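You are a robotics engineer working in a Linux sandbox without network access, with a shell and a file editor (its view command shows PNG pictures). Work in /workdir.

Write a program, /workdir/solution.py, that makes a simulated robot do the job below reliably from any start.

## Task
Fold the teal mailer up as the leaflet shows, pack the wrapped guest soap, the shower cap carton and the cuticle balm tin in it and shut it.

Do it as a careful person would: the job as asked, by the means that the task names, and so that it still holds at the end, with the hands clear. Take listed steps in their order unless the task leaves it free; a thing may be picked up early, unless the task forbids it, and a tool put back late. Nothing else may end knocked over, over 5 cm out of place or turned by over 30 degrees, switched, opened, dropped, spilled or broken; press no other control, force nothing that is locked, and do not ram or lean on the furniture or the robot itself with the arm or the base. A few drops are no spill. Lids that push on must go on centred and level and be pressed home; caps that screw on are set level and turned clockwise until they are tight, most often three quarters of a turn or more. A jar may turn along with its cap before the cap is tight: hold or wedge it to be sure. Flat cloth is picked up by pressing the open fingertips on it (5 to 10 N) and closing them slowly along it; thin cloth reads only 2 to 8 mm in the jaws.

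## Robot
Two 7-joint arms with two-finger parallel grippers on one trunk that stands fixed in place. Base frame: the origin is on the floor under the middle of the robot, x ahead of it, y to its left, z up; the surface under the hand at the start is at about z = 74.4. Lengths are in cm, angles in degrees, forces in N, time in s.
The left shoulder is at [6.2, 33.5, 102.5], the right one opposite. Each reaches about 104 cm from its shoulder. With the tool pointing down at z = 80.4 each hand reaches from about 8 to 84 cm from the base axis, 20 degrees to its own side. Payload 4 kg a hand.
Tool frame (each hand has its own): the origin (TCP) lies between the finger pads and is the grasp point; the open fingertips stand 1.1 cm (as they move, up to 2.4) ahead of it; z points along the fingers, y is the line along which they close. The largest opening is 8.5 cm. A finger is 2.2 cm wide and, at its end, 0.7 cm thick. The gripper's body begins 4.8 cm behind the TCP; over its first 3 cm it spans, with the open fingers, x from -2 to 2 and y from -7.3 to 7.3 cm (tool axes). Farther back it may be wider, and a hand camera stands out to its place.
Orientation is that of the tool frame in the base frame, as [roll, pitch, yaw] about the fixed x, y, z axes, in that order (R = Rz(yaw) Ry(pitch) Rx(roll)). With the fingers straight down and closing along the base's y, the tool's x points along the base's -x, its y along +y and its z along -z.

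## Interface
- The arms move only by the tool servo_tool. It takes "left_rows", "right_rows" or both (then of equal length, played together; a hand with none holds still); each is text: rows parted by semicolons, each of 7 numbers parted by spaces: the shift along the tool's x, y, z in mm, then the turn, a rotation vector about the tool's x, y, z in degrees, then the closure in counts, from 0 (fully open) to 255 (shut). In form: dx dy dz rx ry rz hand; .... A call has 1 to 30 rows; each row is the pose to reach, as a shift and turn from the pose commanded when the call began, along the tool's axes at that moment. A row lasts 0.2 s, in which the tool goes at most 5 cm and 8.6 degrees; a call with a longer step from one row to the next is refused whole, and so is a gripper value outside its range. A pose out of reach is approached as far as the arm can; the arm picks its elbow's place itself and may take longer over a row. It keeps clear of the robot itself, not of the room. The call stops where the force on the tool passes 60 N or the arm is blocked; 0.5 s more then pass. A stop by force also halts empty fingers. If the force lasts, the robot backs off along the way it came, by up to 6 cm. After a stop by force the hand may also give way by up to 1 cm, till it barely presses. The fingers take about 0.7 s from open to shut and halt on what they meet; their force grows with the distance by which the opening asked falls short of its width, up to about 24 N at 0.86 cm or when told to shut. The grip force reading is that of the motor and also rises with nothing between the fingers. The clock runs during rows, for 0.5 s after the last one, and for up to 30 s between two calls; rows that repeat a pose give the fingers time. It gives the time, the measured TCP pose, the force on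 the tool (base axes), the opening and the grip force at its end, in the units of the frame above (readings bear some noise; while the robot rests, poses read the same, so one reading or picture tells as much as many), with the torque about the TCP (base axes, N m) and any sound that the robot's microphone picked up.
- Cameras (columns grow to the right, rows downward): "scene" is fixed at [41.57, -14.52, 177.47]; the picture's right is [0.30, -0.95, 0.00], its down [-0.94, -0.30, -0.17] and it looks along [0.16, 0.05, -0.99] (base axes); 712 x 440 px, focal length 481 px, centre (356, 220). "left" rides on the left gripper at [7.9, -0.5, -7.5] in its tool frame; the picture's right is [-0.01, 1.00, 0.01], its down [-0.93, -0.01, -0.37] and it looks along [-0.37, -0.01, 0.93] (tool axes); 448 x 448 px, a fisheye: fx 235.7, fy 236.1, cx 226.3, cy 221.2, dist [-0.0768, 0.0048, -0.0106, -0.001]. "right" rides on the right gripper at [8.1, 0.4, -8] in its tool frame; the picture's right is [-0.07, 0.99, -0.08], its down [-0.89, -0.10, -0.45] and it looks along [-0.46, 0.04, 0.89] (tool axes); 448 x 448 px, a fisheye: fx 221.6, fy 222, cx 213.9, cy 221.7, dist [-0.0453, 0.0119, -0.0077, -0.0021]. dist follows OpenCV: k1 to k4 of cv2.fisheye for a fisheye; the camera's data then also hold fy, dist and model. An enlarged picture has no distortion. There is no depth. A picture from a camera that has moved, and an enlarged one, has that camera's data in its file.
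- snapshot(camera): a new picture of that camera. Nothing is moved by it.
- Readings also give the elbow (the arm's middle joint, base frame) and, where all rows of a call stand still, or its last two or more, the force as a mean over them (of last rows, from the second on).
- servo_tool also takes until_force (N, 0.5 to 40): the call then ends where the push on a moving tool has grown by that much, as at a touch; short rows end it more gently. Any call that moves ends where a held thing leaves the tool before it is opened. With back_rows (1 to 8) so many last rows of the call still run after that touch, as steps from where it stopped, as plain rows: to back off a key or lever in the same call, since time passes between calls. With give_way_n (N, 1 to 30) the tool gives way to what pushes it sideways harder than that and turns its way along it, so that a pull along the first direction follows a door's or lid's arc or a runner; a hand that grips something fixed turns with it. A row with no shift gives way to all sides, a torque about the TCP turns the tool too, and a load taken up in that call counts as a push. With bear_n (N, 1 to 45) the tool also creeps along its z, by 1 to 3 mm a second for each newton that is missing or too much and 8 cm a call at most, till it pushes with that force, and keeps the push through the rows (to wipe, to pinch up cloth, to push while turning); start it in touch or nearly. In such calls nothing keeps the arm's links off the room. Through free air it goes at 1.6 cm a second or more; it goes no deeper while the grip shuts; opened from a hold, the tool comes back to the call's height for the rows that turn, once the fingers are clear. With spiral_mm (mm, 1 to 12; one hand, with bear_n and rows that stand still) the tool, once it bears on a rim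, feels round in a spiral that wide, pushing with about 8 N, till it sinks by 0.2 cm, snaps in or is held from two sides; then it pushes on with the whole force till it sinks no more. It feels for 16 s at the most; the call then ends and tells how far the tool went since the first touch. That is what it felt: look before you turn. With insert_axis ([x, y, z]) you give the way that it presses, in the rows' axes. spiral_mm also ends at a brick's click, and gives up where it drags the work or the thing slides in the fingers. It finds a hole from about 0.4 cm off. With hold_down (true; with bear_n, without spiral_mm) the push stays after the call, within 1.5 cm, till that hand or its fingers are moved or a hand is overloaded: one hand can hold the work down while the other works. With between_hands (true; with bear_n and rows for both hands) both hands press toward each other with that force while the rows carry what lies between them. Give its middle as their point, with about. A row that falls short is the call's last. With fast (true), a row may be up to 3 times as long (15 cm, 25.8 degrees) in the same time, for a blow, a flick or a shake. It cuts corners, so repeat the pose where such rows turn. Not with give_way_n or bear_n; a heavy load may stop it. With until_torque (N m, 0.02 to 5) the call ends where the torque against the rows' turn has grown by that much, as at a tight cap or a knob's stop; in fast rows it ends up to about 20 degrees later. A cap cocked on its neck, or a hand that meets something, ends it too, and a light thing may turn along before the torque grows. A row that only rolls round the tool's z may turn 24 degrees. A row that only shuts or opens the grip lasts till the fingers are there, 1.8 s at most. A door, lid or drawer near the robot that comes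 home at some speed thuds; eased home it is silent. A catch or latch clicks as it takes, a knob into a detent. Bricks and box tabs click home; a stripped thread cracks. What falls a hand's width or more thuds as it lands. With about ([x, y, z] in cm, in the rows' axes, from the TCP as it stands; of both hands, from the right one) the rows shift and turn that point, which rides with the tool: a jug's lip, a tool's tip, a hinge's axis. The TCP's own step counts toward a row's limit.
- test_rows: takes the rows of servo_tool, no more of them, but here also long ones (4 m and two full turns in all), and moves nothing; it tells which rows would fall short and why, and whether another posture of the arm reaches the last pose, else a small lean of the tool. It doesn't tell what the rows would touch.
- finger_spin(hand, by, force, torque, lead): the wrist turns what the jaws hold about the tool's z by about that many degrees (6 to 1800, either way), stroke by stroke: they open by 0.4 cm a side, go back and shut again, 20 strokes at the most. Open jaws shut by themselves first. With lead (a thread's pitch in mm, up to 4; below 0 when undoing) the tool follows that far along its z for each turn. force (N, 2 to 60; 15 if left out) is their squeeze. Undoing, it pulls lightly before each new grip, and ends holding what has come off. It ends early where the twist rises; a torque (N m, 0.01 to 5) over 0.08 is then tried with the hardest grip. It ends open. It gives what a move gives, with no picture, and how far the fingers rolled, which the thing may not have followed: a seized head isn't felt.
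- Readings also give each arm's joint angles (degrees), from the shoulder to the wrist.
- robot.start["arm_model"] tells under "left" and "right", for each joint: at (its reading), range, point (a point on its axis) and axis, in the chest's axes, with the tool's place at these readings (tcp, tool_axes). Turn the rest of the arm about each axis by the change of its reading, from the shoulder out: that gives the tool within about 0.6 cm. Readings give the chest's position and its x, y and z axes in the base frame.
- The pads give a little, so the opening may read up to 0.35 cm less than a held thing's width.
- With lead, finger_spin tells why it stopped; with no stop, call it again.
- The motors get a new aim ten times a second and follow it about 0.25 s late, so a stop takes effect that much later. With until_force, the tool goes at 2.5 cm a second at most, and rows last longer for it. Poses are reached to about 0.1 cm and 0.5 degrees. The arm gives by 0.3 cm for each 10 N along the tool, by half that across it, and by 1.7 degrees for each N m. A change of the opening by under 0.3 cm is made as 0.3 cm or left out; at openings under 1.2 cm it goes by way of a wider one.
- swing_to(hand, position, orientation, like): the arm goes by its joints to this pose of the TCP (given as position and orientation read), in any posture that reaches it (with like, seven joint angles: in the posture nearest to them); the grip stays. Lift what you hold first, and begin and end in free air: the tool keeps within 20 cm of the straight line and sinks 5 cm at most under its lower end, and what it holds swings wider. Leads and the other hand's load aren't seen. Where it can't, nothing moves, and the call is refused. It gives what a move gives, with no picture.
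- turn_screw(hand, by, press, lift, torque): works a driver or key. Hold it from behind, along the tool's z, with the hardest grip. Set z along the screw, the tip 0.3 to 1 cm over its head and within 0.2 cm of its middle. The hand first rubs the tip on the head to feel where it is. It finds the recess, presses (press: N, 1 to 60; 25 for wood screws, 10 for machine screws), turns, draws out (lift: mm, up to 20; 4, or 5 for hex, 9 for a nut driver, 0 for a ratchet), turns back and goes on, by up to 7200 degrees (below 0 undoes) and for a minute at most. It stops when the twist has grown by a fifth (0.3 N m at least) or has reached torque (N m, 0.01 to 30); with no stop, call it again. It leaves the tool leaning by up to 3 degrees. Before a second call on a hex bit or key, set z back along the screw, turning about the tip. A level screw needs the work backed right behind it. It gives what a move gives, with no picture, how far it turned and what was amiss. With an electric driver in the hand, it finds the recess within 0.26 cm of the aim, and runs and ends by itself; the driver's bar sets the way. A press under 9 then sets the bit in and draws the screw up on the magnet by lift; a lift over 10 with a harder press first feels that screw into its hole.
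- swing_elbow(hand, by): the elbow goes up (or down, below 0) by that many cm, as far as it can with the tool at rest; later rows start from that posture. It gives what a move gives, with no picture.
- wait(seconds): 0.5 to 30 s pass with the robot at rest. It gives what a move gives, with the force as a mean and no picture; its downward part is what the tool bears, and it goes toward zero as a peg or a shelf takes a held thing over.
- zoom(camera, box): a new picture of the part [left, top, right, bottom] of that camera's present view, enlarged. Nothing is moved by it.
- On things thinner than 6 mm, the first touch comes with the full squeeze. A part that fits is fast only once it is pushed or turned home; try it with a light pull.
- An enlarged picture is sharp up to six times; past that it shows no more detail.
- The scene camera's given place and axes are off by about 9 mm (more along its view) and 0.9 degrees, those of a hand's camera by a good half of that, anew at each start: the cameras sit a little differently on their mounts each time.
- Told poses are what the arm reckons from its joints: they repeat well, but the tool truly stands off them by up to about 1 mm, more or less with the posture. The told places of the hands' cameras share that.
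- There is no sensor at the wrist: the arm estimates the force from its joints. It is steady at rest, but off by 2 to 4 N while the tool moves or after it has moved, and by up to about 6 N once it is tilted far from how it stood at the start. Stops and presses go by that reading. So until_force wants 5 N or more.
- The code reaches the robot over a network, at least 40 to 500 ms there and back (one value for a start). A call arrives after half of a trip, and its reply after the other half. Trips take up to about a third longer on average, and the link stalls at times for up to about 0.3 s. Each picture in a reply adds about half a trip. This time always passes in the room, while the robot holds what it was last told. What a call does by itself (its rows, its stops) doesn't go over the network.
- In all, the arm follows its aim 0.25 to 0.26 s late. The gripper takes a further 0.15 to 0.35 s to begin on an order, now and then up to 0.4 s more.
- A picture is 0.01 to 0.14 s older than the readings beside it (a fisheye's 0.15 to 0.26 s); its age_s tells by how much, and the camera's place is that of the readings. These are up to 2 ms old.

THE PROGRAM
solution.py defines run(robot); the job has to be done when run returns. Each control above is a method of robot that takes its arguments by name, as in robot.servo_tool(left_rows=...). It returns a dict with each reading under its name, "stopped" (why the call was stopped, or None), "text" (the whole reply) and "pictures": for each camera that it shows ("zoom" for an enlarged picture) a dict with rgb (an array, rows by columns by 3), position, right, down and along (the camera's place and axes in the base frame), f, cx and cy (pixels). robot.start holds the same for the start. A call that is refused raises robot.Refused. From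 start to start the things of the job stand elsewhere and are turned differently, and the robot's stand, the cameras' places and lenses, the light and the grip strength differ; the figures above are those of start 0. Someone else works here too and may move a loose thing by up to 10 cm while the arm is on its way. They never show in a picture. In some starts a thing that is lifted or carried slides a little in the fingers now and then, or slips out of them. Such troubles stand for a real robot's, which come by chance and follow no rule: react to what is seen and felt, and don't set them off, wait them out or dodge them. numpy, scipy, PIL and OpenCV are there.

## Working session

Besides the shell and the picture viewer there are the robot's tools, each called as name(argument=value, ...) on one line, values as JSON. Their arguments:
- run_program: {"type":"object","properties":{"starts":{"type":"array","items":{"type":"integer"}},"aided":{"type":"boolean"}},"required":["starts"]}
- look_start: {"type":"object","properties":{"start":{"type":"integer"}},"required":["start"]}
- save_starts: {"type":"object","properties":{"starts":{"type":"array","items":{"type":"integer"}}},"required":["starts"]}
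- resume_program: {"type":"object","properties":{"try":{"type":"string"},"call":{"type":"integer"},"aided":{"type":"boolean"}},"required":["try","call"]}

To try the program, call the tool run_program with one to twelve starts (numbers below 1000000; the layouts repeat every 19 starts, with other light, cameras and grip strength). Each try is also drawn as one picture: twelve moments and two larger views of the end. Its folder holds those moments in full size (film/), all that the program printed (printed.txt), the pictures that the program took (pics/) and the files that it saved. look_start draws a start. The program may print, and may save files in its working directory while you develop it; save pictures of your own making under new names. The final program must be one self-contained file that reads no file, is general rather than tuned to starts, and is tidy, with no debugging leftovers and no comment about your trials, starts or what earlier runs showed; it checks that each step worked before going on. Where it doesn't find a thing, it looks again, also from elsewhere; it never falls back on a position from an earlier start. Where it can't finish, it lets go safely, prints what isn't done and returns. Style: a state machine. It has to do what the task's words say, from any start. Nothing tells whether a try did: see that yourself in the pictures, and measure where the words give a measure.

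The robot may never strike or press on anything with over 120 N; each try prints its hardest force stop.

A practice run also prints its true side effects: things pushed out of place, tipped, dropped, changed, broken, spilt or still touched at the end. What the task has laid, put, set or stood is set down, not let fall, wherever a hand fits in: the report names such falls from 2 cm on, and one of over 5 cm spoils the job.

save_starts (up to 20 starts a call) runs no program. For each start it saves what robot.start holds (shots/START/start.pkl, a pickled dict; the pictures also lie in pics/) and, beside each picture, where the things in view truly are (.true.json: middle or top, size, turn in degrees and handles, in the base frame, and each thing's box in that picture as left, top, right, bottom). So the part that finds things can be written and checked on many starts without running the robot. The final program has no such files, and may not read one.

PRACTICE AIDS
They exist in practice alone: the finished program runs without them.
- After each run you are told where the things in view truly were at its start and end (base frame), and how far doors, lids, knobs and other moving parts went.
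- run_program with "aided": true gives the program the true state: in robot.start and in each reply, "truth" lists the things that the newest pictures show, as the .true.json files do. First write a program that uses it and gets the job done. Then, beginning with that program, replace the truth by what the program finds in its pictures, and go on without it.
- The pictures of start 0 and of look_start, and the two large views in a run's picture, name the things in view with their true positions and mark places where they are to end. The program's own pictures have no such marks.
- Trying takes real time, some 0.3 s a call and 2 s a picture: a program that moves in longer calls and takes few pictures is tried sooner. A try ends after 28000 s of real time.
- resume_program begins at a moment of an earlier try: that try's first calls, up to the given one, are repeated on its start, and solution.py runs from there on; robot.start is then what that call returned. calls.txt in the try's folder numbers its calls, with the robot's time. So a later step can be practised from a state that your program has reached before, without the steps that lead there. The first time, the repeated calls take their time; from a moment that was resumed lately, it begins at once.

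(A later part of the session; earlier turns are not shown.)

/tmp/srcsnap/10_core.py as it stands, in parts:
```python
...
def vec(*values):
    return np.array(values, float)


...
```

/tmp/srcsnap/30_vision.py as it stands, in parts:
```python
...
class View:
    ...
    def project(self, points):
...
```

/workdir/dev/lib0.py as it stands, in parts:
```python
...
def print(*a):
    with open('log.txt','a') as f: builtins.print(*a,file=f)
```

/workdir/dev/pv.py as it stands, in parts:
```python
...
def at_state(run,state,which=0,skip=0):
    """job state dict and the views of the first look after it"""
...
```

run_program(starts=[35,27,18,21,22,36], aided=true)

```text
start 35: the program ran to its end; ended at 798 s after 394 calls; force stops 0; side effects: none; picture: runs/054_start35/film.png
truly, at the start (base frame, cm): teal mailer middle [45.1, -15.7, 74.7], turned -101.0 degrees; wrapped guest soap middle [54.5, -44.8, 75.4], turned 97.0 degrees; teal mailer inside top [45.5, -15.8, 74.8], turned -101.0 degrees; shower cap carton middle [75.4, 9.3, 75.5], turned -5.0 degrees; cuticle balm tin middle [47.7, -49.4, 75.5], turned 177.0 degrees; teal mailer right inner wall middle [41.4, -34.0, 74.7], turned to 0.0 degrees (shut 90.0, open 0.0); teal mailer right wall top middle [42.0, -31.0, 74.7], turned to 0.0 degrees (shut 90.0, open 0.0); teal mailer right back ear middle [50.9, -28.9, 74.7], turned to 0.0 degrees (shut 90.0, open 0.0); teal mailer right outer wall middle [42.6, -28.0, 74.7], turned to 0.0 degrees (shut 90.0, open 0.0); teal mailer right lid wing middle [59.6, -29.8, 74.7], turned to 0.0 degrees (shut 90.0, open 0.0); teal mailer left inner wall middle [48.8, 2.6, 74.7], turned to 0.0 degrees (shut 90.0, open 0.0); teal mailer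 left wall top middle [48.1, -0.4, 74.7], turned to 0.0 degrees (shut 90.0, open 0.0); teal mailer left outer wall middle [47.5, -3.4, 74.7], turned to -0.0 degrees (shut 90.0, open 0.0); teal mailer left back ear middle [55.6, -5.8, 74.7], turned to 0.0 degrees (shut 90.0, open 0.0); teal mailer right front ear middle [34.6, -25.6, 74.7], turned to -0.0 degrees (shut 90.0, open 0.0); teal mailer left front ear middle [39.2, -2.5, 74.7], turned to -0.0 degrees (shut 90.0, open 0.0)
truly, at the end (base frame, cm): teal mailer right wall top middle [57.4, -9.5, 80.5], turned to 87.8 degrees (shut 90.0, open 0.0); teal mailer left wall top middle [57.5, 9.2, 80.5], turned to 88.0 degrees (shut 90.0, open 0.0); teal mailer right lid wing middle [57.2, -8.9, 78.4], turned to 88.8 degrees (shut 90.0, open 0.0); teal mailer right outer wall middle [57.4, -9.8, 77.6], turned to 89.5 degrees (shut 90.0, open 0.0); teal mailer left lid wing middle [57.3, 8.7, 78.4], turned to 88.0 degrees (shut 90.0, open 0.0); teal mailer right inner wall middle [57.4, -9.2, 77.7], turned to 91.6 degrees (shut 90.0, open 0.0); teal mailer left outer wall middle [57.5, 9.5, 77.6], turned to 89.6 degrees (shut 90.0, open 0.0); teal mailer left inner wall middle [57.5, 9.0, 77.7], turned to 92.1 degrees (shut 90.0, open 0.0); teal mailer lid middle [57.4, -0.1, 80.6], turned to 87.9 degrees (shut 90.0, open 0.0); teal mailer tuck flap middle [52.0, -0.1, 78.1], turned to 91.6 degrees (shut 90.0, open 0.0); teal mailer front wall middle [51.8, -0.1, 77.6], turned to 89.1 degrees (shut 90.0, open 0.0); teal mailer back wall middle [63.0, -0.2, 77.6], turned to 91.3 degrees (shut 90.0, open 0.0)
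truly, parts that move: teal mailer right inner wall turns from 90 (shut) to 0 (open) degrees: 0 at the start, 0 to 106.7 on the way, 91.6 at the end; teal mailer right wall top turns from 90 (shut) to 0 (open) degrees: 0 at the start, 0 to 103.3 on the way, 87.8 at the end; teal mailer right back ear turns from 90 (shut) to 0 (open) degrees: 0 at the start, 0 to 172 on the way, 89.5 at the end; teal mailer right outer wall turns from 90 (shut) to 0 (open) degrees: 0 at the start, -1.1 to 90.4 on the way, 89.5 at the end; teal mailer right lid wing turns from 90 (shut) to 0 (open) degrees: 0 at the start, 0 to 98 on the way, 88.8 at the end; teal mailer left inner wall turns from 90 (shut) to 0 (open) degrees: 0 at the start, 0 to 102.9 on the way, 92.1 at the end; teal mailer left wall top turns from 90 (shut) to 0 (open) degrees: 0 at the start, -0.1 to 102.5 on the way, 88 at the end; teal mailer left outer wall turns from 90 (shut) to 0 (open) degrees: -0 at the start, -1 to 90 on the way, 89.6 at the end
The mailer is folded, packed and shut.

start 27: the program ran to its end; ended at 767 s after 425 calls; force stops 0; side effects: none; picture: runs/054_start27/film.png
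truly, at the start (base frame, cm): teal mailer middle [37.1, -28.1, 74.2], turned -84.0 degrees; wrapped guest soap middle [39.7, -50.3, 75.1], turned 2.0 degrees; teal mailer inside top [37.5, -28.1, 74.3], turned -84.0 degrees; shower cap carton middle [53.0, -44.3, 74.9], turned -80.0 degrees; cuticle balm tin middle [44.0, -3.6, 74.9], turned 104.0 degrees; teal mailer right inner wall middle [39.0, -46.7, 74.2], turned to -0.0 degrees (shut 90.0, open 0.0); teal mailer right wall top middle [38.7, -43.7, 74.2], turned to -0.0 degrees (shut 90.0, open 0.0); teal mailer right outer wall middle [38.4, -40.6, 74.2], turned to -0.0 degrees (shut 90.0, open 0.0); teal mailer right front ear middle [30.0, -40.7, 74.2], turned to -0.0 degrees (shut 90.0, open 0.0); teal mailer left inner wall middle [35.2, -9.5, 74.2], turned to 0.0 degrees (shut 90.0, open 0.0); teal mailer right back ear middle [46.6, -39.0, 74.2], turned to 0.0 degrees (shut 90.0, open 0.0); teal mailer left wall top middle [35.5, -12.6, 74.2], turned to 0.0 degrees (shut 90.0, open 0.0); teal mailer left outer wall middle [35.8, -15.7, 74.2], turned to -0.0 degrees (shut 90.0, open 0.0); teal mailer left back ear middle [44.2, -15.5, 74.2], turned to 0.0 degrees (shut 90.0, open 0.0); teal mailer left front ear middle [27.6, -17.2, 74.2], turned to -0.0 degrees (shut 90.0, open 0.0); teal mailer right lid wing middle [55.2, -37.3, 74.2], turned to 0.0 degrees (shut 90.0, open 0.0)
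truly, at the end (base frame, cm): teal mailer right wall top middle [57.3, -9.5, 80.0], turned to 88.0 degrees (shut 90.0, open 0.0); teal mailer left wall top middle [57.2, 9.2, 80.0], turned to 88.1 degrees (shut 90.0, open 0.0); teal mailer right lid wing middle [57.1, -9.0, 77.7], turned to 88.1 degrees (shut 90.0, open 0.0); teal mailer right outer wall middle [57.3, -9.8, 77.1], turned to 89.6 degrees (shut 90.0, open 0.0); teal mailer right inner wall middle [57.3, -9.3, 77.2], turned to 92.1 degrees (shut 90.0, open 0.0); teal mailer left lid wing middle [57.1, 8.6, 77.7], turned to 88.4 degrees (shut 90.0, open 0.0); teal mailer left outer wall middle [57.2, 9.4, 77.1], turned to 89.6 degrees (shut 90.0, open 0.0); teal mailer left inner wall middle [57.2, 8.9, 77.2], turned to 91.7 degrees (shut 90.0, open 0.0); leaflet middle [78.1, -36.5, 87.4], turned -111.0 degrees; teal mailer lid middle [57.2, -0.2, 79.9], turned to 89.5 degrees (shut 90.0, open 0.0); teal mailer tuck flap middle [51.8, -0.2, 77.2], turned to 90.1 degrees (shut 90.0, open 0.0); teal mailer front wall middle [51.6, -0.2, 77.1], turned to 89.1 degrees (shut 90.0, open 0.0); teal mailer back wall middle [62.8, -0.1, 77.1], turned to 91.3 degrees (shut 90.0, open 0.0)
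truly, parts that move: teal mailer right inner wall turns from 90 (shut) to 0 (open) degrees: -0 at the start, -0 to 102.4 on the way, 92.1 at the end; teal mailer right wall top turns from 90 (shut) to 0 (open) degrees: -0 at the start, -0.1 to 100.6 on the way, 88 at the end; teal mailer right outer wall turns from 90 (shut) to 0 (open) degrees: -0 at the start, -0.5 to 89.7 on the way, 89.6 at the end; teal mailer right front ear turns from 90 (shut) to 0 (open) degrees: -0 at the start, -0 to 170.9 on the way, 89.5 at the end; teal mailer left inner wall turns from 90 (shut) to 0 (open) degrees: 0 at the start, 0 to 106.2 on the way, 91.7 at the end; teal mailer right back ear turns from 90 (shut) to 0 (open) degrees: 0 at the start, 0 to 172 on the way, 89.5 at the end; teal mailer left wall top turns from 90 (shut) to 0 (open) degrees: 0 at the start, 0 to 103.4 on the way, 88.1 at the end; teal mailer left outer wall turns from 90 (shut) to 0 (open) degrees: -0 at the start, -0.6 to 90.4 on the way, 89.6 at the end
The mailer is folded, packed and shut.

start 18: the program ran to its end; ended at 827 s after 432 calls; force stops 0; side effects: none; picture: runs/054_start18/film.png
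truly, at the start (base frame, cm): teal mailer middle [60.6, -19.2, 74.4], turned -25.0 degrees; wrapped guest soap middle [52.1, 15.3, 75.2], turned 66.0 degrees; teal mailer inside top [60.8, -18.9, 74.5], turned -25.0 degrees; shower cap carton middle [51.5, -38.9, 75.2], turned 119.0 degrees; cuticle balm tin middle [65.8, -45.3, 75.2], turned 115.0 degrees; teal mailer left lid wing middle [57.8, 0.8, 74.4], turned to 0.0 degrees (shut 90.0, open 0.0); teal mailer front wall middle [57.0, -26.9, 74.4], turned to 0.0 degrees (shut 90.0, open 0.0); teal mailer left back ear middle [53.4, -6.7, 74.4], turned to 0.0 degrees (shut 90.0, open 0.0); teal mailer left front ear middle [46.4, -21.8, 74.4], turned to -0.0 degrees (shut 90.0, open 0.0); teal mailer lid middle [67.7, -3.9, 74.4], turned to -0.0 degrees (shut 90.0, open 0.0); teal mailer tuck flap middle [71.1, 3.4, 74.4], turned to -0.0 degrees (shut 90.0, open 0.0); teal mailer right front ear middle [67.8, -31.7, 74.4], turned to -0.0 degrees (shut 90.0, open 0.0); teal mailer left wall top middle [46.4, -12.7, 74.4], turned to -0.0 degrees (shut 90.0, open 0.0); teal mailer left inner wall middle [43.6, -11.4, 74.4], turned to -0.0 degrees (shut 90.0, open 0.0); teal mailer back wall middle [64.2, -11.5, 74.4], turned to -0.0 degrees (shut 90.0, open 0.0); teal mailer left outer wall middle [49.2, -14.0, 74.4], turned to -0.0 degrees (shut 90.0, open 0.0)
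truly, at the end (base frame, cm): teal mailer right wall top middle [57.6, -9.6, 80.2], turned to 87.8 degrees (shut 90.0, open 0.0); teal mailer left wall top middle [57.6, 9.2, 80.2], turned to 87.9 degrees (shut 90.0, open 0.0); teal mailer right lid wing middle [57.5, -9.0, 78.0], turned to 88.7 degrees (shut 90.0, open 0.0); teal mailer right outer wall middle [57.6, -9.8, 77.3], turned to 89.5 degrees (shut 90.0, open 0.0); teal mailer left lid wing middle [57.5, 8.6, 78.0], turned to 88.2 degrees (shut 90.0, open 0.0); teal mailer left outer wall middle [57.6, 9.4, 77.3], turned to 89.6 degrees (shut 90.0, open 0.0); teal mailer left inner wall middle [57.6, 8.9, 77.4], turned to 92.0 degrees (shut 90.0, open 0.0); teal mailer lid middle [57.6, -0.2, 80.2], turned to 89.0 degrees (shut 90.0, open 0.0); teal mailer tuck flap middle [52.2, -0.2, 77.6], turned to 90.6 degrees (shut 90.0, open 0.0); teal mailer front wall middle [52.0, -0.2, 77.3], turned to 89.1 degrees (shut 90.0, open 0.0); teal mailer back wall middle [63.2, -0.2, 77.3], turned to 91.3 degrees (shut 90.0, open 0.0)
truly, parts that move: teal mailer left lid wing turns from 90 (shut) to 0 (open) degrees: 0 at the start, 0 to 98.2 on the way, 88.2 at the end; teal mailer front wall turns from 90 (shut) to 0 (open) degrees: 0 at the start, -49.2 to 136.9 on the way, 89.1 at the end; teal mailer left back ear turns from 90 (shut) to 0 (open) degrees: 0 at the start, 0 to 172 on the way, 89.5 at the end; teal mailer left front ear turns from 90 (shut) to 0 (open) degrees: -0 at the start, -0 to 171.5 on the way, 89.5 at the end; teal mailer lid turns from 90 (shut) to 0 (open) degrees: -0 at the start, -4.4 to 89 on the way, 89 at the end; teal mailer tuck flap turns from 90 (shut) to 0 (open) degrees: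 -0 at the start, -0 to 115.7 on the way, 90.6 at the end; teal mailer right front ear turns from 90 (shut) to 0 (open) degrees: -0 at the start, -0 to 170.7 on the way, 89.5 at the end; teal mailer left wall top turns from 90 (shut) to 0 (open) degrees: -0 at the start, -0 to 103.4 on the way, 87.9 at the end
The mailer is folded, packed and shut.

start 21: the program ran to its end; ended at 822 s after 473 calls; force stops 0; side effects: none; picture: runs/054_start21/film.png
truly, at the start (base frame, cm): teal mailer middle [68.5, -1.9, 73.1], turned 133.0 degrees; wrapped guest soap middle [53.3, -34.7, 73.8], turned 179.0 degrees; teal mailer inside top [68.2, -2.2, 73.2], turned 133.0 degrees; shower cap carton middle [60.3, 30.6, 73.8], turned 62.0 degrees; cuticle balm tin middle [80.7, -24.3, 73.8], turned 155.0 degrees; teal mailer tuck flap middle [50.1, -18.9, 73.1], turned to -0.0 degrees (shut 90.0, open 0.0); teal mailer left lid wing middle [63.4, -21.5, 73.1], turned to 0.0 degrees (shut 90.0, open 0.0); teal mailer lid middle [56.1, -13.4, 73.1], turned to -0.0 degrees (shut 90.0, open 0.0); teal mailer right inner wall middle [55.8, 11.8, 73.1], turned to 0.0 degrees (shut 90.0, open 0.0); teal mailer right wall top middle [57.9, 9.6, 73.1], turned to 0.0 degrees (shut 90.0, open 0.0); teal mailer right back ear middle [54.4, 1.1, 73.1], turned to 0.0 degrees (shut 90.0, open 0.0); teal mailer left back ear middle [70.4, -16.3, 73.1], turned to 0.0 degrees (shut 90.0, open 0.0); teal mailer right outer wall middle [60.0, 7.3, 73.1], turned to -0.0 degrees (shut 90.0, open 0.0); teal mailer right lid wing middle [48.5, -5.5, 73.1], turned to 0.0 degrees (shut 90.0, open 0.0); teal mailer back wall middle [62.2, -7.7, 73.1], turned to -0.0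 degrees (shut 90.0, open 0.0); teal mailer right front ear middle [66.6, 12.4, 73.1], turned to -0.0 degrees (shut 90.0, open 0.0)
truly, at the end (base frame, cm): teal mailer right wall top middle [57.7, -9.7, 78.9], turned to 87.9 degrees (shut 90.0, open 0.0); teal mailer left wall top middle [57.7, 9.1, 78.9], turned to 87.9 degrees (shut 90.0, open 0.0); teal mailer right lid wing middle [57.6, -9.1, 76.6], turned to 88.5 degrees (shut 90.0, open 0.0); teal mailer right outer wall middle [57.7, -9.9, 76.0], turned to 89.6 degrees (shut 90.0, open 0.0); teal mailer right inner wall middle [57.7, -9.4, 76.1], turned to 91.8 degrees (shut 90.0, open 0.0); teal mailer left lid wing middle [57.6, 8.5, 76.6], turned to 88.5 degrees (shut 90.0, open 0.0); teal mailer left outer wall middle [57.7, 9.3, 76.0], turned to 89.6 degrees (shut 90.0, open 0.0); teal mailer left inner wall middle [57.7, 8.8, 76.1], turned to 91.8 degrees (shut 90.0, open 0.0); teal mailer lid middle [57.7, -0.3, 78.8], turned to 89.6 degrees (shut 90.0, open 0.0); teal mailer tuck flap middle [52.3, -0.3, 76.1], turned to 90.0 degrees (shut 90.0, open 0.0); teal mailer front wall middle [52.1, -0.3, 76.0], turned to 89.1 degrees (shut 90.0, open 0.0); teal mailer back wall middle [63.2, -0.3, 76.0], turned to 91.3 degrees (shut 90.0, open 0.0)
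truly, parts that move: teal mailer tuck flap turns from 90 (shut) to 0 (open) degrees: -0 at the start, -0.8 to 106.9 on the way, 90 at the end; teal mailer left lid wing turns from 90 (shut) to 0 (open) degrees: 0 at the start, -0.3 to 98.2 on the way, 88.5 at the end; teal mailer lid turns from 90 (shut) to 0 (open) degrees: -0 at the start, -5.3 to 89.6 on the way, 89.6 at the end; teal mailer right inner wall turns from 90 (shut) to 0 (open) degrees: 0 at the start, 0 to 105.6 on the way, 91.8 at the end; teal mailer right wall top turns from 90 (shut) to 0 (open) degrees: 0 at the start, -0.1 to 103.1 on the way, 87.9 at the end; teal mailer right back ear turns from 90 (shut) to 0 (open) degrees: 0 at the start, 0 to 172 on the way, 89.5 at the end; teal mailer left back ear turns from 90 (shut) to 0 (open) degrees: 0 at the start, 0 to 172 on the way, 89.5 at the end; teal mailer right outer wall turns from 90 (shut) to 0 (open) degrees: -0 at the start, -0.6 to 90.4 on the way, 89.6 at the end
The mailer is folded, packed and shut.

start 22: the program ran to its end; ended at 874 s after 415 calls; force stops 0; side effects: none; picture: runs/054_start22/film.png
truly, at the start (base frame, cm): teal mailer middle [48.8, -3.0, 75.0], turned -126.0 degrees; wrapped guest soap middle [53.7, -35.9, 75.7], turned 97.0 degrees; teal mailer inside top [49.1, -3.2, 75.1], turned -126.0 degrees; shower cap carton middle [58.2, 28.8, 75.7], turned -92.0 degrees; cuticle balm tin middle [63.2, -33.4, 75.7], turned -25.0 degrees; teal mailer left front ear middle [49.0, 11.5, 75.0], turned to -0.0 degrees (shut 90.0, open 0.0); teal mailer left wall top middle [58.0, 9.6, 75.0], turned to 0.0 degrees (shut 90.0, open 0.0); teal mailer left inner wall middle [59.8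, 12.1, 75.0], turned to 0.0 degrees (shut 90.0, open 0.0); teal mailer left outer wall middle [56.1, 7.1, 75.0], turned to -0.0 degrees (shut 90.0, open 0.0); teal mailer left back ear middle [62.5, 1.6, 75.0], turned to 0.0 degrees (shut 90.0, open 0.0); teal mailer front wall middle [41.9, 2.0, 75.0], turned to 0.0 degrees (shut 90.0, open 0.0); teal mailer right inner wall middle [37.7, -18.1, 75.0], turned to 0.0 degrees (shut 90.0, open 0.0); teal mailer right wall top middle [39.5, -15.6, 75.0], turned to 0.0 degrees (shut 90.0, open 0.0); teal mailer right outer wall middle [41.4, -13.1, 75.0], turned to -0.0 degrees (shut 90.0, open 0.0); teal mailer right back ear middle [48.5, -17.4, 75.0], turned to 0.0 degrees (shut 90.0, open 0.0); teal mailer back wall middle [55.6, -8.0, 75.0], turned to -0.0 degrees (shut 90.0, open 0.0)
truly, at the end (base frame, cm): teal mailer left wall top middle [57.7, 9.3, 80.8], turned to 86.6 degrees (shut 90.0, open 0.0); teal mailer right wall top middle [57.8, -9.4, 80.8], turned to 88.2 degrees (shut 90.0, open 0.0); teal mailer right lid wing middle [57.6, -8.8, 78.6], turned to 88.6 degrees (shut 90.0, open 0.0); teal mailer left lid wing middle [57.6, 8.8, 78.6], turned to 88.9 degrees (shut 90.0, open 0.0); teal mailer left outer wall middle [57.7, 9.6, 77.9], turned to 89.5 degrees (shut 90.0, open 0.0); teal mailer right outer wall middle [57.8, -9.6, 77.9], turned to 89.5 degrees (shut 90.0, open 0.0); teal mailer left inner wall middle [57.8, 9.1, 78.0], turned to 92.7 degrees (shut 90.0, open 0.0); teal mailer right inner wall middle [57.8, -9.1, 77.9], turned to 91.3 degrees (shut 90.0, open 0.0); teal mailer lid middle [57.8, 0.0, 80.7], turned to 89.1 degrees (shut 90.0, open 0.0); teal mailer tuck flap middle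 [52.3, 0.0, 78.1], turned to 90.5 degrees (shut 90.0, open 0.0); teal mailer front wall middle [52.1, 0.0, 77.8], turned to 89.2 degrees (shut 90.0, open 0.0); teal mailer back wall middle [63.3, 0.0, 77.9], turned to 91.2 degrees (shut 90.0, open 0.0)
truly, parts that move: teal mailer left front ear turns from 90 (shut) to 0 (open) degrees: -0 at the start, -0.3 to 170.4 on the way, 89.5 at the end; teal mailer left wall top turns from 90 (shut) to 0 (open) degrees: 0 at the start, 0 to 87.9 on the way, 86.6 at the end; teal mailer left inner wall turns from 90 (shut) to 0 (open) degrees: 0 at the start, 0 to 107.5 on the way, 92.7 at the end; teal mailer left outer wall turns from 90 (shut) to 0 (open) degrees: -0 at the start, -1 to 90.4 on the way, 89.5 at the end; teal mailer left back ear turns from 90 (shut) to 0 (open) degrees: 0 at the start, -0.1 to 172 on the way, 89.5 at the end; teal mailer front wall turns from 90 (shut) to 0 (open) degrees: 0 at the start, -50.1 to 137.2 on the way, 89.2 at the end; teal mailer right inner wall turns from 90 (shut) to 0 (open) degrees: 0 at the start, 0 to 107 on the way, 91.3 at the end; teal mailer right wall top turns from 90 (shut) to 0 (open) degrees: 0 at the start, -0.1 to 103.4 on the way, 88.2 at the end
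The mailer is folded, packed and shut.

start 36: the program ran to its end; ended at 1544 s after 861 calls; force stops 0; side effects: none; picture: runs/054_start36/film.png
truly, at the start (base frame, cm): teal mailer middle [51.9, 2.8, 74.9], turned -97.0 degrees; wrapped guest soap middle [64.2, -23.4, 75.7], turned -145.0 degrees; teal mailer inside top [52.3, 2.8, 75.0], turned -97.0 degrees; shower cap carton middle [40.5, -25.9, 75.7], turned -27.0 degrees; cuticle balm tin middle [47.4, 33.3, 75.6], turned -134.0 degrees; teal mailer left front ear middle [45.1, 15.5, 74.9], turned to -0.0 degrees (shut 90.0, open 0.0); teal mailer left outer wall middle [53.4, 15.2, 74.9], turned to -0.0 degrees (shut 90.0, open 0.0); teal mailer front wall middle [43.5, 3.8, 74.9], turned to 0.0 degrees (shut 90.0, open 0.0); teal mailer left wall top middle [53.8, 18.3, 74.9], turned to 0.0 degrees (shut 90.0, open 0.0); teal mailer left inner wall middle [54.2, 21.4, 74.9], turned to 0.0 degrees (shut 90.0, open 0.0); teal mailer right inner wall middle [49.7, -15.8, 74.9], turned to 0.0 degrees (shut 90.0, open 0.0); teal mailer right wall top middle [50.1, -12.7, 74.9], turned to 0.0 degrees (shut 90.0, open 0.0); teal mailer left back ear middle [61.6, 13.5, 74.9], turned to 0.0 degrees (shut 90.0, open 0.0); teal mailer right outer wall middle [50.4, -9.6, 74.9], turned to -0.0 degrees (shut 90.0, open 0.0); teal mailer back wall middle [60.4, 1.8, 74.9], turned to -0.0 degrees (shut 90.0, open 0.0); teal mailer right front ear middle [42.3, -7.9, 74.9], turned to -0.0 degrees (shut 90.0, open 0.0)
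truly, at the end (base frame, cm): teal mailer middle [57.2, -0.1, 74.9], turned -89.0 degrees; wrapped guest soap middle [56.4, -6.0, 75.9], turned 180.0 degrees; shower cap carton middle [56.2, 5.6, 75.9], turned -177.0 degrees; cuticle balm tin middle [57.3, 0.0, 75.8], turned 80.0 degrees; teal mailer right wall top middle [57.3, -9.4, 80.7], turned to 87.6 degrees (shut 90.0, open 0.0); teal mailer left wall top middle [57.0, 9.3, 80.7], turned to 88.2 degrees (shut 90.0, open 0.0); teal mailer right lid wing middle [57.1, -8.9, 78.5], turned to 88.3 degrees (shut 90.0, open 0.0); teal mailer right outer wall middle [57.3, -9.7, 77.8], turned to 89.6 degrees (shut 90.0, open 0.0); teal mailer left lid wing middle [56.8, 8.7, 78.5], turned to 88.1 degrees (shut 90.0, open 0.0); teal mailer left outer wall middle [57.0, 9.5, 77.8], turned to 89.6 degrees (shut 90.0, open 0.0); teal mailer left inner wall middle [57.0, 9.1, 77.9], turned to 91.9 degrees (shut 90.0, open 0.0); teal mailer lid middle [57.1, -0.1, 80.7], turned to 89.0 degrees (shut 90.0, open 0.0); teal mailer tuck flap middle [51.7, -0.2, 78.1], turned to 90.6 degrees (shut 90.0, open 0.0); teal mailer front wall middle [51.5, -0.2, 77.8], turned to 89.1 degrees (shut 90.0, open 0.0); teal mailer back wall middle [62.7, 0.0, 77.8], turned to 91.3 degrees (shut 90.0, open 0.0)
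truly, parts that move: teal mailer left front ear turns from 90 (shut) to 0 (open) degrees: -0 at the start, -0 to 171.8 on the way, 89.5 at the end; teal mailer left outer wall turns from 90 (shut) to 0 (open) degrees: -0 at the start, -0.7 to 89.9 on the way, 89.6 at the end; teal mailer front wall turns from 90 (shut) to 0 (open) degrees: 0 at the start, -49.7 to 133 on the way, 89.1 at the end; teal mailer left wall top turns from 90 (shut) to 0 (open) degrees: 0 at the start, -0.1 to 102.1 on the way, 88.2 at the end; teal mailer left inner wall turns from 90 (shut) to 0 (open) degrees: 0 at the start, 0 to 104 on the way, 91.9 at the end; teal mailer right inner wall turns from 90 (shut) to 0 (open) degrees: 0 at the start, 0 to 107.4 on the way, 92.3 at the end; teal mailer right wall top turns from 90 (shut) to 0 (open) degrees: 0 at the start, 0 to 102.8 on the way, 87.6 at the end; teal mailer left back ear turns from 90 (shut) to 0 (open) degrees: 0 at the start, 0 to 172 on the way, 89.5 at the end
make_room: the cuticle balm tin is not to be found from close by
make_room: the cuticle balm tin is not to be found from close by
make_room: the cuticle balm tin is not to be found from close by
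pack_item: what the hand held has slipped out
pack_item: a finger came down on something beside the wrapped guest soap
pack_item: the cuticle balm tin is not to be found from close by
The mailer is folded, packed and shut.
```

```bash
cd /workdir && cat > dev/C <<'EOF'
#!/bin/bash
# compact a log on stdin
sed -E 's/ (lbe|lfe|liw|low|lwt|rbe|rfe|riw|row|rwt|bw|fw|l|llw|rlw)=(-?[01]|8[7-9]|9[0-3])\b//g; s/\|[lr]\[ ?-?2[89][^|]*//; s/ t=[0-9]+( r=[0-9]+)?//; s/(w[0-9.]+)\[[^]]*\]/\1/g; s/; the commanded.*//' | cut -c1-${1:-170} | uniq -c | sed -E 's/^ +1 //; s/^ +//'
EOF
chmod +x dev/C; sed -n '1,/== slide_to_edge/p' runs/054_start36/log.txt | dev/C | head -70; echo ...; sed -n '/== check_contents/,/== turn_wings/p' runs/054_start36/log.txt | grep -v "^fit\|none" | dev/C | head -120
```

```text
== survey #0 wide 0
seen T [52.1  2.8 74.7] 0.9279538904899135 {'left': 0.0, 'right': 0.0}
! stopped in row 16 (left hand): the force on the tool changed by as much as was asked
T 74.82 [35.8  0.  74.8] -3 {'scene': array([ 0. , -0. ,  0.6, -0.4, -0.9,  0.5]), 'left': array([-0.1,  0.6, -0.2, -0. ,  0.4, -0.6]), 'right': array([-0.4,  0.6, -1.2, 
fit #22 [52.1 2.8 74.8] -96.8 match 0.92 |M[ 0. -0.2 0.1] -0.2
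== make_room #22 wide 55
fit #28 [52.1 2.8 74.8] -96.7 match 0.97 |M[ 0.1 -0.2 0.1] -0.3
item wrapped [ 64.6 -23.8] 37 score 0.17 err [ 0.4 -0.4] 2
item shower  [ 40.6 -26.2] 152 score 0.16 err [ 0.1 -0.3] -1
item cuticle [47.4 33.4] 45 score 0.25 err [0.  0.1] -1
aside cuticle balm tin [47.  44.  74.8]
item cuticle [47.2 33.6] -24 score 0.38 err [-0.2  0.3] -70
item cuticle [48.6 34.6] -27 score 0.11 err [1.2 1.3] -73
item cuticle none 0.10
item cuticle [47.2 33.6] -43 score 0.33 err [-0.2  0.3] -89
item cuticle [48.6 34.6] -21 score 0.10 err [1.2 1.3] -67
item cuticle none 0.10
item cuticle [47.4 33.4] 41 score 0.34 err [-0.   0.1] -5
SETBACK the cuticle balm tin is not to be found from close by #50 |l[-37.1 -7.8 16.8] F[1 0 1] w8.48 |r[32.2 -1.3 24.6] F[-1 -1 2] w0.00 |M[ 0.1 -0.2 0.1] -0 0
== make_room #53 wide 54
fit #57 [52.1 2.9 74.8] -96.7 match 0.97 |M[ 0.1 -0.2 0.1] -0.3
item wrapped [ 64.6 -23.8] 36 score 0.17 err [ 0.4 -0.4] 1
item shower  [ 40.6 -26.2] 152 score 0.16 err [ 0.1 -0.3] -1
item cuticle [47.4 33.4] -44 score 0.24 err [0.  0.1] 90
item wrapped [ 64.6 -23.4] 38 score 0.16 err [0.4 0. ] 3
item shower  [ 40.6 -26.2] 152 score 0.15 err [ 0.1 -0.3] -1
item cuticle [47.4 33.4] -41 score 0.29 err [0.  0.1] -87
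item wrapped [ 64.6 -23.4] 36 score 0.17 err [0.4 0. ] 1
item shower  [ 40.6 -26.2] 152 score 0.19 err [ 0.1 -0.3] -1
item cuticle [47.4 33.4] -40 score 0.15 err [0.  0.1] -86
item wrapped [ 64.2 -23.4] 37 score 0.25 err [0. 0.] 2
item shower  [ 40.6 -25.8] 152 score 0.15 err [0.1 0.1] -1
item cuticle none 0.10
aside cuticle balm tin [47.  44.  74.8]
item cuticle [47.2 33.6] -5 score 0.38 err [-0.2  0.3] -51
item cuticle [48.4 34.6] -27 score 0.11 err [1.  1.3] -73
item cuticle none 0.10
item cuticle [47.2 33.6] 35 score 0.34 err [-0.2  0.3] -11
item cuticle [48.4 34.6] -25 score 0.12 err [1.  1.3] -71
item cuticle none 0.10
item cuticle [47.2 33.4] 40 score 0.34 err [-0.2  0.1] -6
SETBACK the cuticle balm tin is not to be found from close by #103 |l[-37. -8.2 16.7] F[0 0 0] w8.48 |r[32.2 -1.4 24.6] F[ 1 -1 0] w8.50 |M[ 0.1 -0.2 0.1] -0 0
== make_room #106 wide 55
fit #110 [52.1 2.9 74.8] -96.7 match 0.98 |M[ 0.1 -0.2 0.1] -0.3
item wrapped [ 64.6 -23.8] 37 score 0.18 err [ 0.4 -0.4] 2
item shower  [ 40.6 -26.2] 152 score 0.17 err [ 0.1 -0.3] -1
item cuticle [47.4 33.4] -44 score 0.25 err [0.  0.1] 90
item wrapped [ 64.6 -23.4] 37 score 0.16 err [0.4 0. ] 2
item shower  [ 40.6 -26.2] 152 score 0.15 err [ 0.1 -0.3] -1
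item cuticle [47.4 33.4] 44 score 0.29 err [0.  0.1] -2
item wrapped [ 64.6 -23.4] 36 score 0.17 err [0.4 0. ] 1
item shower  [ 40.6 -26.2] 152 score 0.19 err [ 0.1 -0.3] -1
item cuticle [47.4 33.4] -41 score 0.15 err [0.  0.1] -87
item wrapped [ 64.2 -23.4] 37 score 0.24 err [0. 0.] 2
item shower  [ 40.6 -25.8] 152 score 0.15 err [0.1 0.1] -1
item cuticle none 0.10
aside cuticle balm tin [61.  33.  74.8]
item cuticle [47.4 33.6] -8 score 0.38 err [-0.   0.3] -54
item cuticle none 0.10
item cuticle [47.2 33.6] 38 score 0.24 err [-0.2  0.3] -8
item cuticle [48.4 34.6] -27 score 0.11 err [1.  1.3] -73
item cuticle none 0.10
item cuticle [47.2 33.4] -43 score 0.35 err [-0.2  0.1] -89
item cuticle [48.6 34.6] -32 score 0.11 err [1.2 1.3] -78
SETBACK the cuticle balm tin is not to be found from close by #156 |l[-31.3 -12.2 4.2] F[1 2 2] w8.48 |r[32.2 -1.4 24.6] F[-2 1 0] w8.50 |M[ 0.1 -0.2 0.1] -0 0
== make_room #159 wide 55
fit #163 [52.1 2.9 74.8] -96.8 match 0.98 |M[ 0.1 -0.2 0.1] -0.2
item wrapped [ 64.6 -23.8] 37 score 0.18 err [ 0.4 -0.4] 2
item shower  [ 40.6 -26.2] 152 score 0.17 err [ 0.1 -0.3] -1
item cuticle [47.4 33.4] -45 score 0.25 err [0.  0.1] 89
...
== check_contents #424 wide 50
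== pack_item #435 wide 54
item wrapped [ 65.4 -41.8] 37 score 0.19 err [0.1 0. ] 1
item shower  [ 42.6 -49. ] 152 score 0.15 err [0.3 0.1] -1
item cuticle [47.4 33.4] 45 score 0.26 err [0.  0.1] -1
item wrapped [ 65.4 -41.8] 38 score 0.19 err [0.1 0. ] 2
item shower  [ 42.2 -49. ] 151 score 0.17 err [-0.1  0.1] -2
item cuticle [47.4 33.4] -41 score 0.28 err [0.  0.1] -87
item wrapped [ 65.4 -42.2] 36 score 0.17 err [ 0.1 -0.4] 0
item shower  [ 42.6 -49. ] 152 score 0.17 err [0.3 0.1] -1
item cuticle [47.4 33.4] -37 score 0.16 err [0.  0.1] -83
item wrapped [ 65.4 -42.2] 38 score 0.23 err [ 0.1 -0.4] 2
item shower  [ 42.6 -48.6] 151 score 0.14 err [0.3 0.5] -2
item wrapped [ 65.4 -42.4] 37 score 0.21 err [ 0.1 -0.6] 1
item wrapped [ 65.2 -42.4] 37 score 0.23 err [-0.1 -0.6] 1
gripped 22.2 #475 |r[42.4 17.6 0.7] F[ 0 0 -1] w4.48 |M[-0. -0.2 0.1] -1 0
! stopped in row 7 (right hand): the held thing left the tool
SETBACK what the hand held has slipped out #483 |r[ 6.5 -1. 8.1] F[-1 -2 1] w3.81 |M[-0.1 -0.2 0.1] -0 0
== check_contents #486 wide 55
== pack_item #493 wide 54
item wrapped [ 45.  -13.4] 164 score 0.21 err [ 0.  -0.1] -3
item shower  [ 42.6 -49. ] 152 score 0.16 err [0.3 0.1] -1
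item cuticle [47.4 33.4] 45 score 0.25 err [0.  0.1] -1
item wrapped [ 45.  -13.4] 166 score 0.17 err [ 0.  -0.1] -1
item shower  [ 42.2 -49. ] 152 score 0.17 err [-0.1  0.1] -1
item cuticle [47.4 33.4] -41 score 0.29 err [0.  0.1] -87
item wrapped [ 45.  -13.4] 166 score 0.22 err [ 0.  -0.1] -1
item shower  [ 42.6 -49. ] 152 score 0.17 err [0.3 0.1] -1
item cuticle [47.4 33.4] -39 score 0.16 err [0.  0.1] -85
item wrapped [ 44.6 -13.4] 168 score 0.20 err [-0.4 -0.1] 1
item shower  [ 42.6 -48.6] 152 score 0.13 err [0.3 0.5] -1
item wrapped [ 44.8 -13.6] 168 score 0.28 err [-0.2 -0.3] 1
item wrapped [ 44.8 -13.8] 170 score 0.30 err [-0.2 -0.5] 3
! stopped in row 4 (right hand): the force on the tool changed by as much as was asked
SETBACK a finger came down on something beside the wrapped guest soap #532 |r[13.5 -2.3 2.3] F[-2 -1 4] w6.91 |M[5.1 3.1 0.1] 2 0
! stopped in row 3 (right hand): the force on the tool changed by as much as was asked
== check_contents #537 wide 55
== pack_item #553 wide 55
item wrapped [ 46.2 -17.4] 2 score 0.19 err [ 0.2 -0.1] -0
item shower  [ 42.6 -49. ] 153 score 0.15 err [0.3 0.1] -0
item cuticle [47.4 33.4] -44 score 0.25 err [0.  0.1] -90
item wrapped [ 45.8 -17. ] 2 score 0.17 err [-0.2  0.3] 0
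item shower  [ 42.2 -49. ] 152 score 0.17 err [-0.1  0.1] -1
item cuticle [47.4 33.4] -40 score 0.29 err [0.  0.1] -86
item wrapped [ 46.2 -17.4] 2 score 0.19 err [ 0.2 -0.1] 0
item shower  [ 42.6 -49. ] 152 score 0.17 err [0.3 0.1] -1
item cuticle [47.4 33.4] -32 score 0.16 err [0.  0.1] -78
item wrapped [ 45.8 -17.4] 2 score 0.19 err [-0.2 -0.1] 0
item shower  [ 42.6 -48.6] 151 score 0.14 err [0.3 0.5] -2
item wrapped [ 45.8 -17.6] 1 score 0.25 err [-0.2 -0.3] -1
item wrapped [ 45.6 -17.8] 2 score 0.27 err [-0.4 -0.5] -0
gripped 23.2 #593 |r[17.7 -1.6 0.5] F[-1 0 -2] w4.48 |M[-0. -0.1 0.1] -1 0
set down #603 |r[ 2. -0.5 0.7] F[-3 -2 -1] w5.47 |M[-0.1 -0.1 0.1] -1 0 wra[ 1.9 -1. 1.1] 0
pushed #608 |r[ 0.9 -0.6 4.1] F[ 0 -3 -1] w0.00 |M[-0.1 -0.1 0.1] -1 0 wra[ 5.2 -1. 1.1] -2
== check_contents #609 wide 55
item wrapped [46.  -5.5] -1 score 0.28 err [-0.  -0.3] -0
== pack_item #618 wide 54
item shower  [ 42.6 -49. ] 152 score 0.15 err [0.3 0.1] -1
item cuticle [47.4 33.4] -45 score 0.25 err [0.  0.1] 89
item shower  [ 42.2 -49. ] 151 score 0.17 err [-0.1  0.1] -2
item cuticle [47.4 33.4] -39 score 0.29 err [0.  0.1] -85
item shower  [ 42.6 -49. ] 152 score 0.17 err [0.3 0.1] -1
item cuticle [47.4 33.4] -36 score 0.16 err [0.  0.1] -82
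item shower  [ 42.6 -48.6] 152 score 0.14 err [0.3 0.5] -1
item shower  [ 42.  -49.4] 152 score 0.20 err [-0.3 -0.3] -1
item shower  [ 36.6 -56.4] 155 score 0.19 err [-0.6 -0.1] -0
item shower  [ 36.6 -56.6] 154 score 0.20 err [-0.6 -0.3] -1
gripped 11.3 #661 |r[ 56.6 -10.9 0.5] F[-1 -2 0] w3.55 |M[-0. -0.1 0.1] -1 0
set down #671 |r[-2.5 -0.5 0.6] F[-1 0 2] w4.61 |M[-0.1 -0.1 0.1] -1 0 wra[ 5.2 -1. 1.1] -2 sho[-2.6 -0.8 1.1] 0
pushed #676 |r[-1.2 -0.4 3.9] F[-1 1 -2] w0.00 |M[-0.1 -0.1 0.1] -1 0 wra[ 5.2 -1. 1.1] -2 sho[-5.9 -0.8 1.1] 1
== check_contents #677 wide 55
item wrapped [46.  -5.5] -1 score 0.28 err [ 0.  -0.3] 0
item shower  [46.   5.7] 1 score 0.26 err [-0.1 -0.2] -1
== pack_item #686 wide 54
item cuticle [47.4 33.4] -44 score 0.25 err [0.  0.1] -90
item cuticle [47.4 33.4] -40 score 0.29 err [0.  0.1] -86
item cuticle [47.4 33.4] -41 score 0.15 err [0.  0.1] -87
item cuticle [47.4 33.6] -4 score 0.31 err [-0.   0.3] -50
item cuticle [47.2 33.6] 42 score 0.23 err [-0.2  0.3] -4
item cuticle [48.4 34.6] -39 score 0.13 err [1.  1.3] -85
item cuticle [48.2 32.6] 29 score 0.17 err [ 0.8 -0.7] -17
item cuticle [47.2 33.4] 42 score 0.36 err [-0.2  0.1] -4
SETBACK the cuticle balm tin is not to be found from close by #738 |l[-38.5 1.5 16.9] F[1 0 0] w8.50 |M[-0. -0.1 0.1] -1 0
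== check_contents #741 wide 55
item wrapped [46.  -5.5] -2 score 0.28 err [-0.  -0.3] -1
item shower  [46.   5.7] 1 score 0.26 err [-0.1 -0.2] -1
== pack_item #748 wide 55
item cuticle [47.4 33.4] -44 score 0.25 err [0.  0.1] 90
item cuticle [47.4 33.4] -39 score 0.29 err [0.  0.1] -85
item cuticle [47.4 33.4] -39 score 0.16 err [0.  0.1] -85
item cuticle [47.2 33.6] 2 score 0.30 err [-0.2  0.3] -44
item cuticle [48.4 33.6] 38 score 0.13 err [1.  0.3] -8
gripped 18.5 #789 |l[-33.5 1.6 0.4] F[2 2 1] w3.71 |M[-0. -0.1 0.1] -1 0
set down #799 |l[-0.3 -0.6 0.6] F[2 1 2] w4.74 |M[-0. -0.1 0.1] -0 0 wra[ 5.7 -1.1 1.1] -1 sho[-5.8 -0.9 1.1] 2 cut[-0.2 -0. 1. ] 79
== check_contents #801 wide 55
item wrapped [46.  -5.9] -2 score 0.28 err [-0.  -0.3] -1
item shower  [46.   5.7] 2 score 0.26 err [-0.1 -0.2] 0
item cuticle [47.   0.1] -37 score 0.23 err [-0.  -0.2] 64
== turn_wings_in #810 wide 55
```

```bash
cd /workdir && cat > /tmp/c.py <<'EOF'
import sys; sys.path.insert(0,'/workdir/dev')
from pv import *
ims=[]
for st,w,sk in (('make_room',0,1),('make_room',0,2),('make_room',0,3)):
    d,views,names=at_state('054_start36',st,w,sk); v=views[-1]; print(names)
    a=v.picture['rgb'][...,::-1].copy(); b=a.copy(); b[v.teal>0]=(255,0,0); b[v.table>0]=(0,255,255); b[v.colour[...,2]<-.9]=(0,0,0)
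    x,y=v.project(vec(47.4,33.3,76.5)).astype(int); print(v.picture['rgb'][y-12,x-12], v.colour[y-12,x-12], v.picture['rgb'][y-60,x-60],v.colour[y-60,x-60])
    ims.append(np.vstack([a,b]))
cv2.imwrite('/workdir/dev/v.png',np.hstack(ims))
EOF
python3 /tmp/c.py
```

```text
['039_left']
[204 129 134] [ 0.4  0.2 -0.5] [245 241 194] [0. 0. 0.]
['042_left']
[192  88 103] [ 0.7  0.4 -0.9] [220 214 163] [ 0. -0. -0.]
['046_left']
[182  75  91] [ 0.8  0.4 -1. ] [222 216 166] [ 0. -0. -0.]
```

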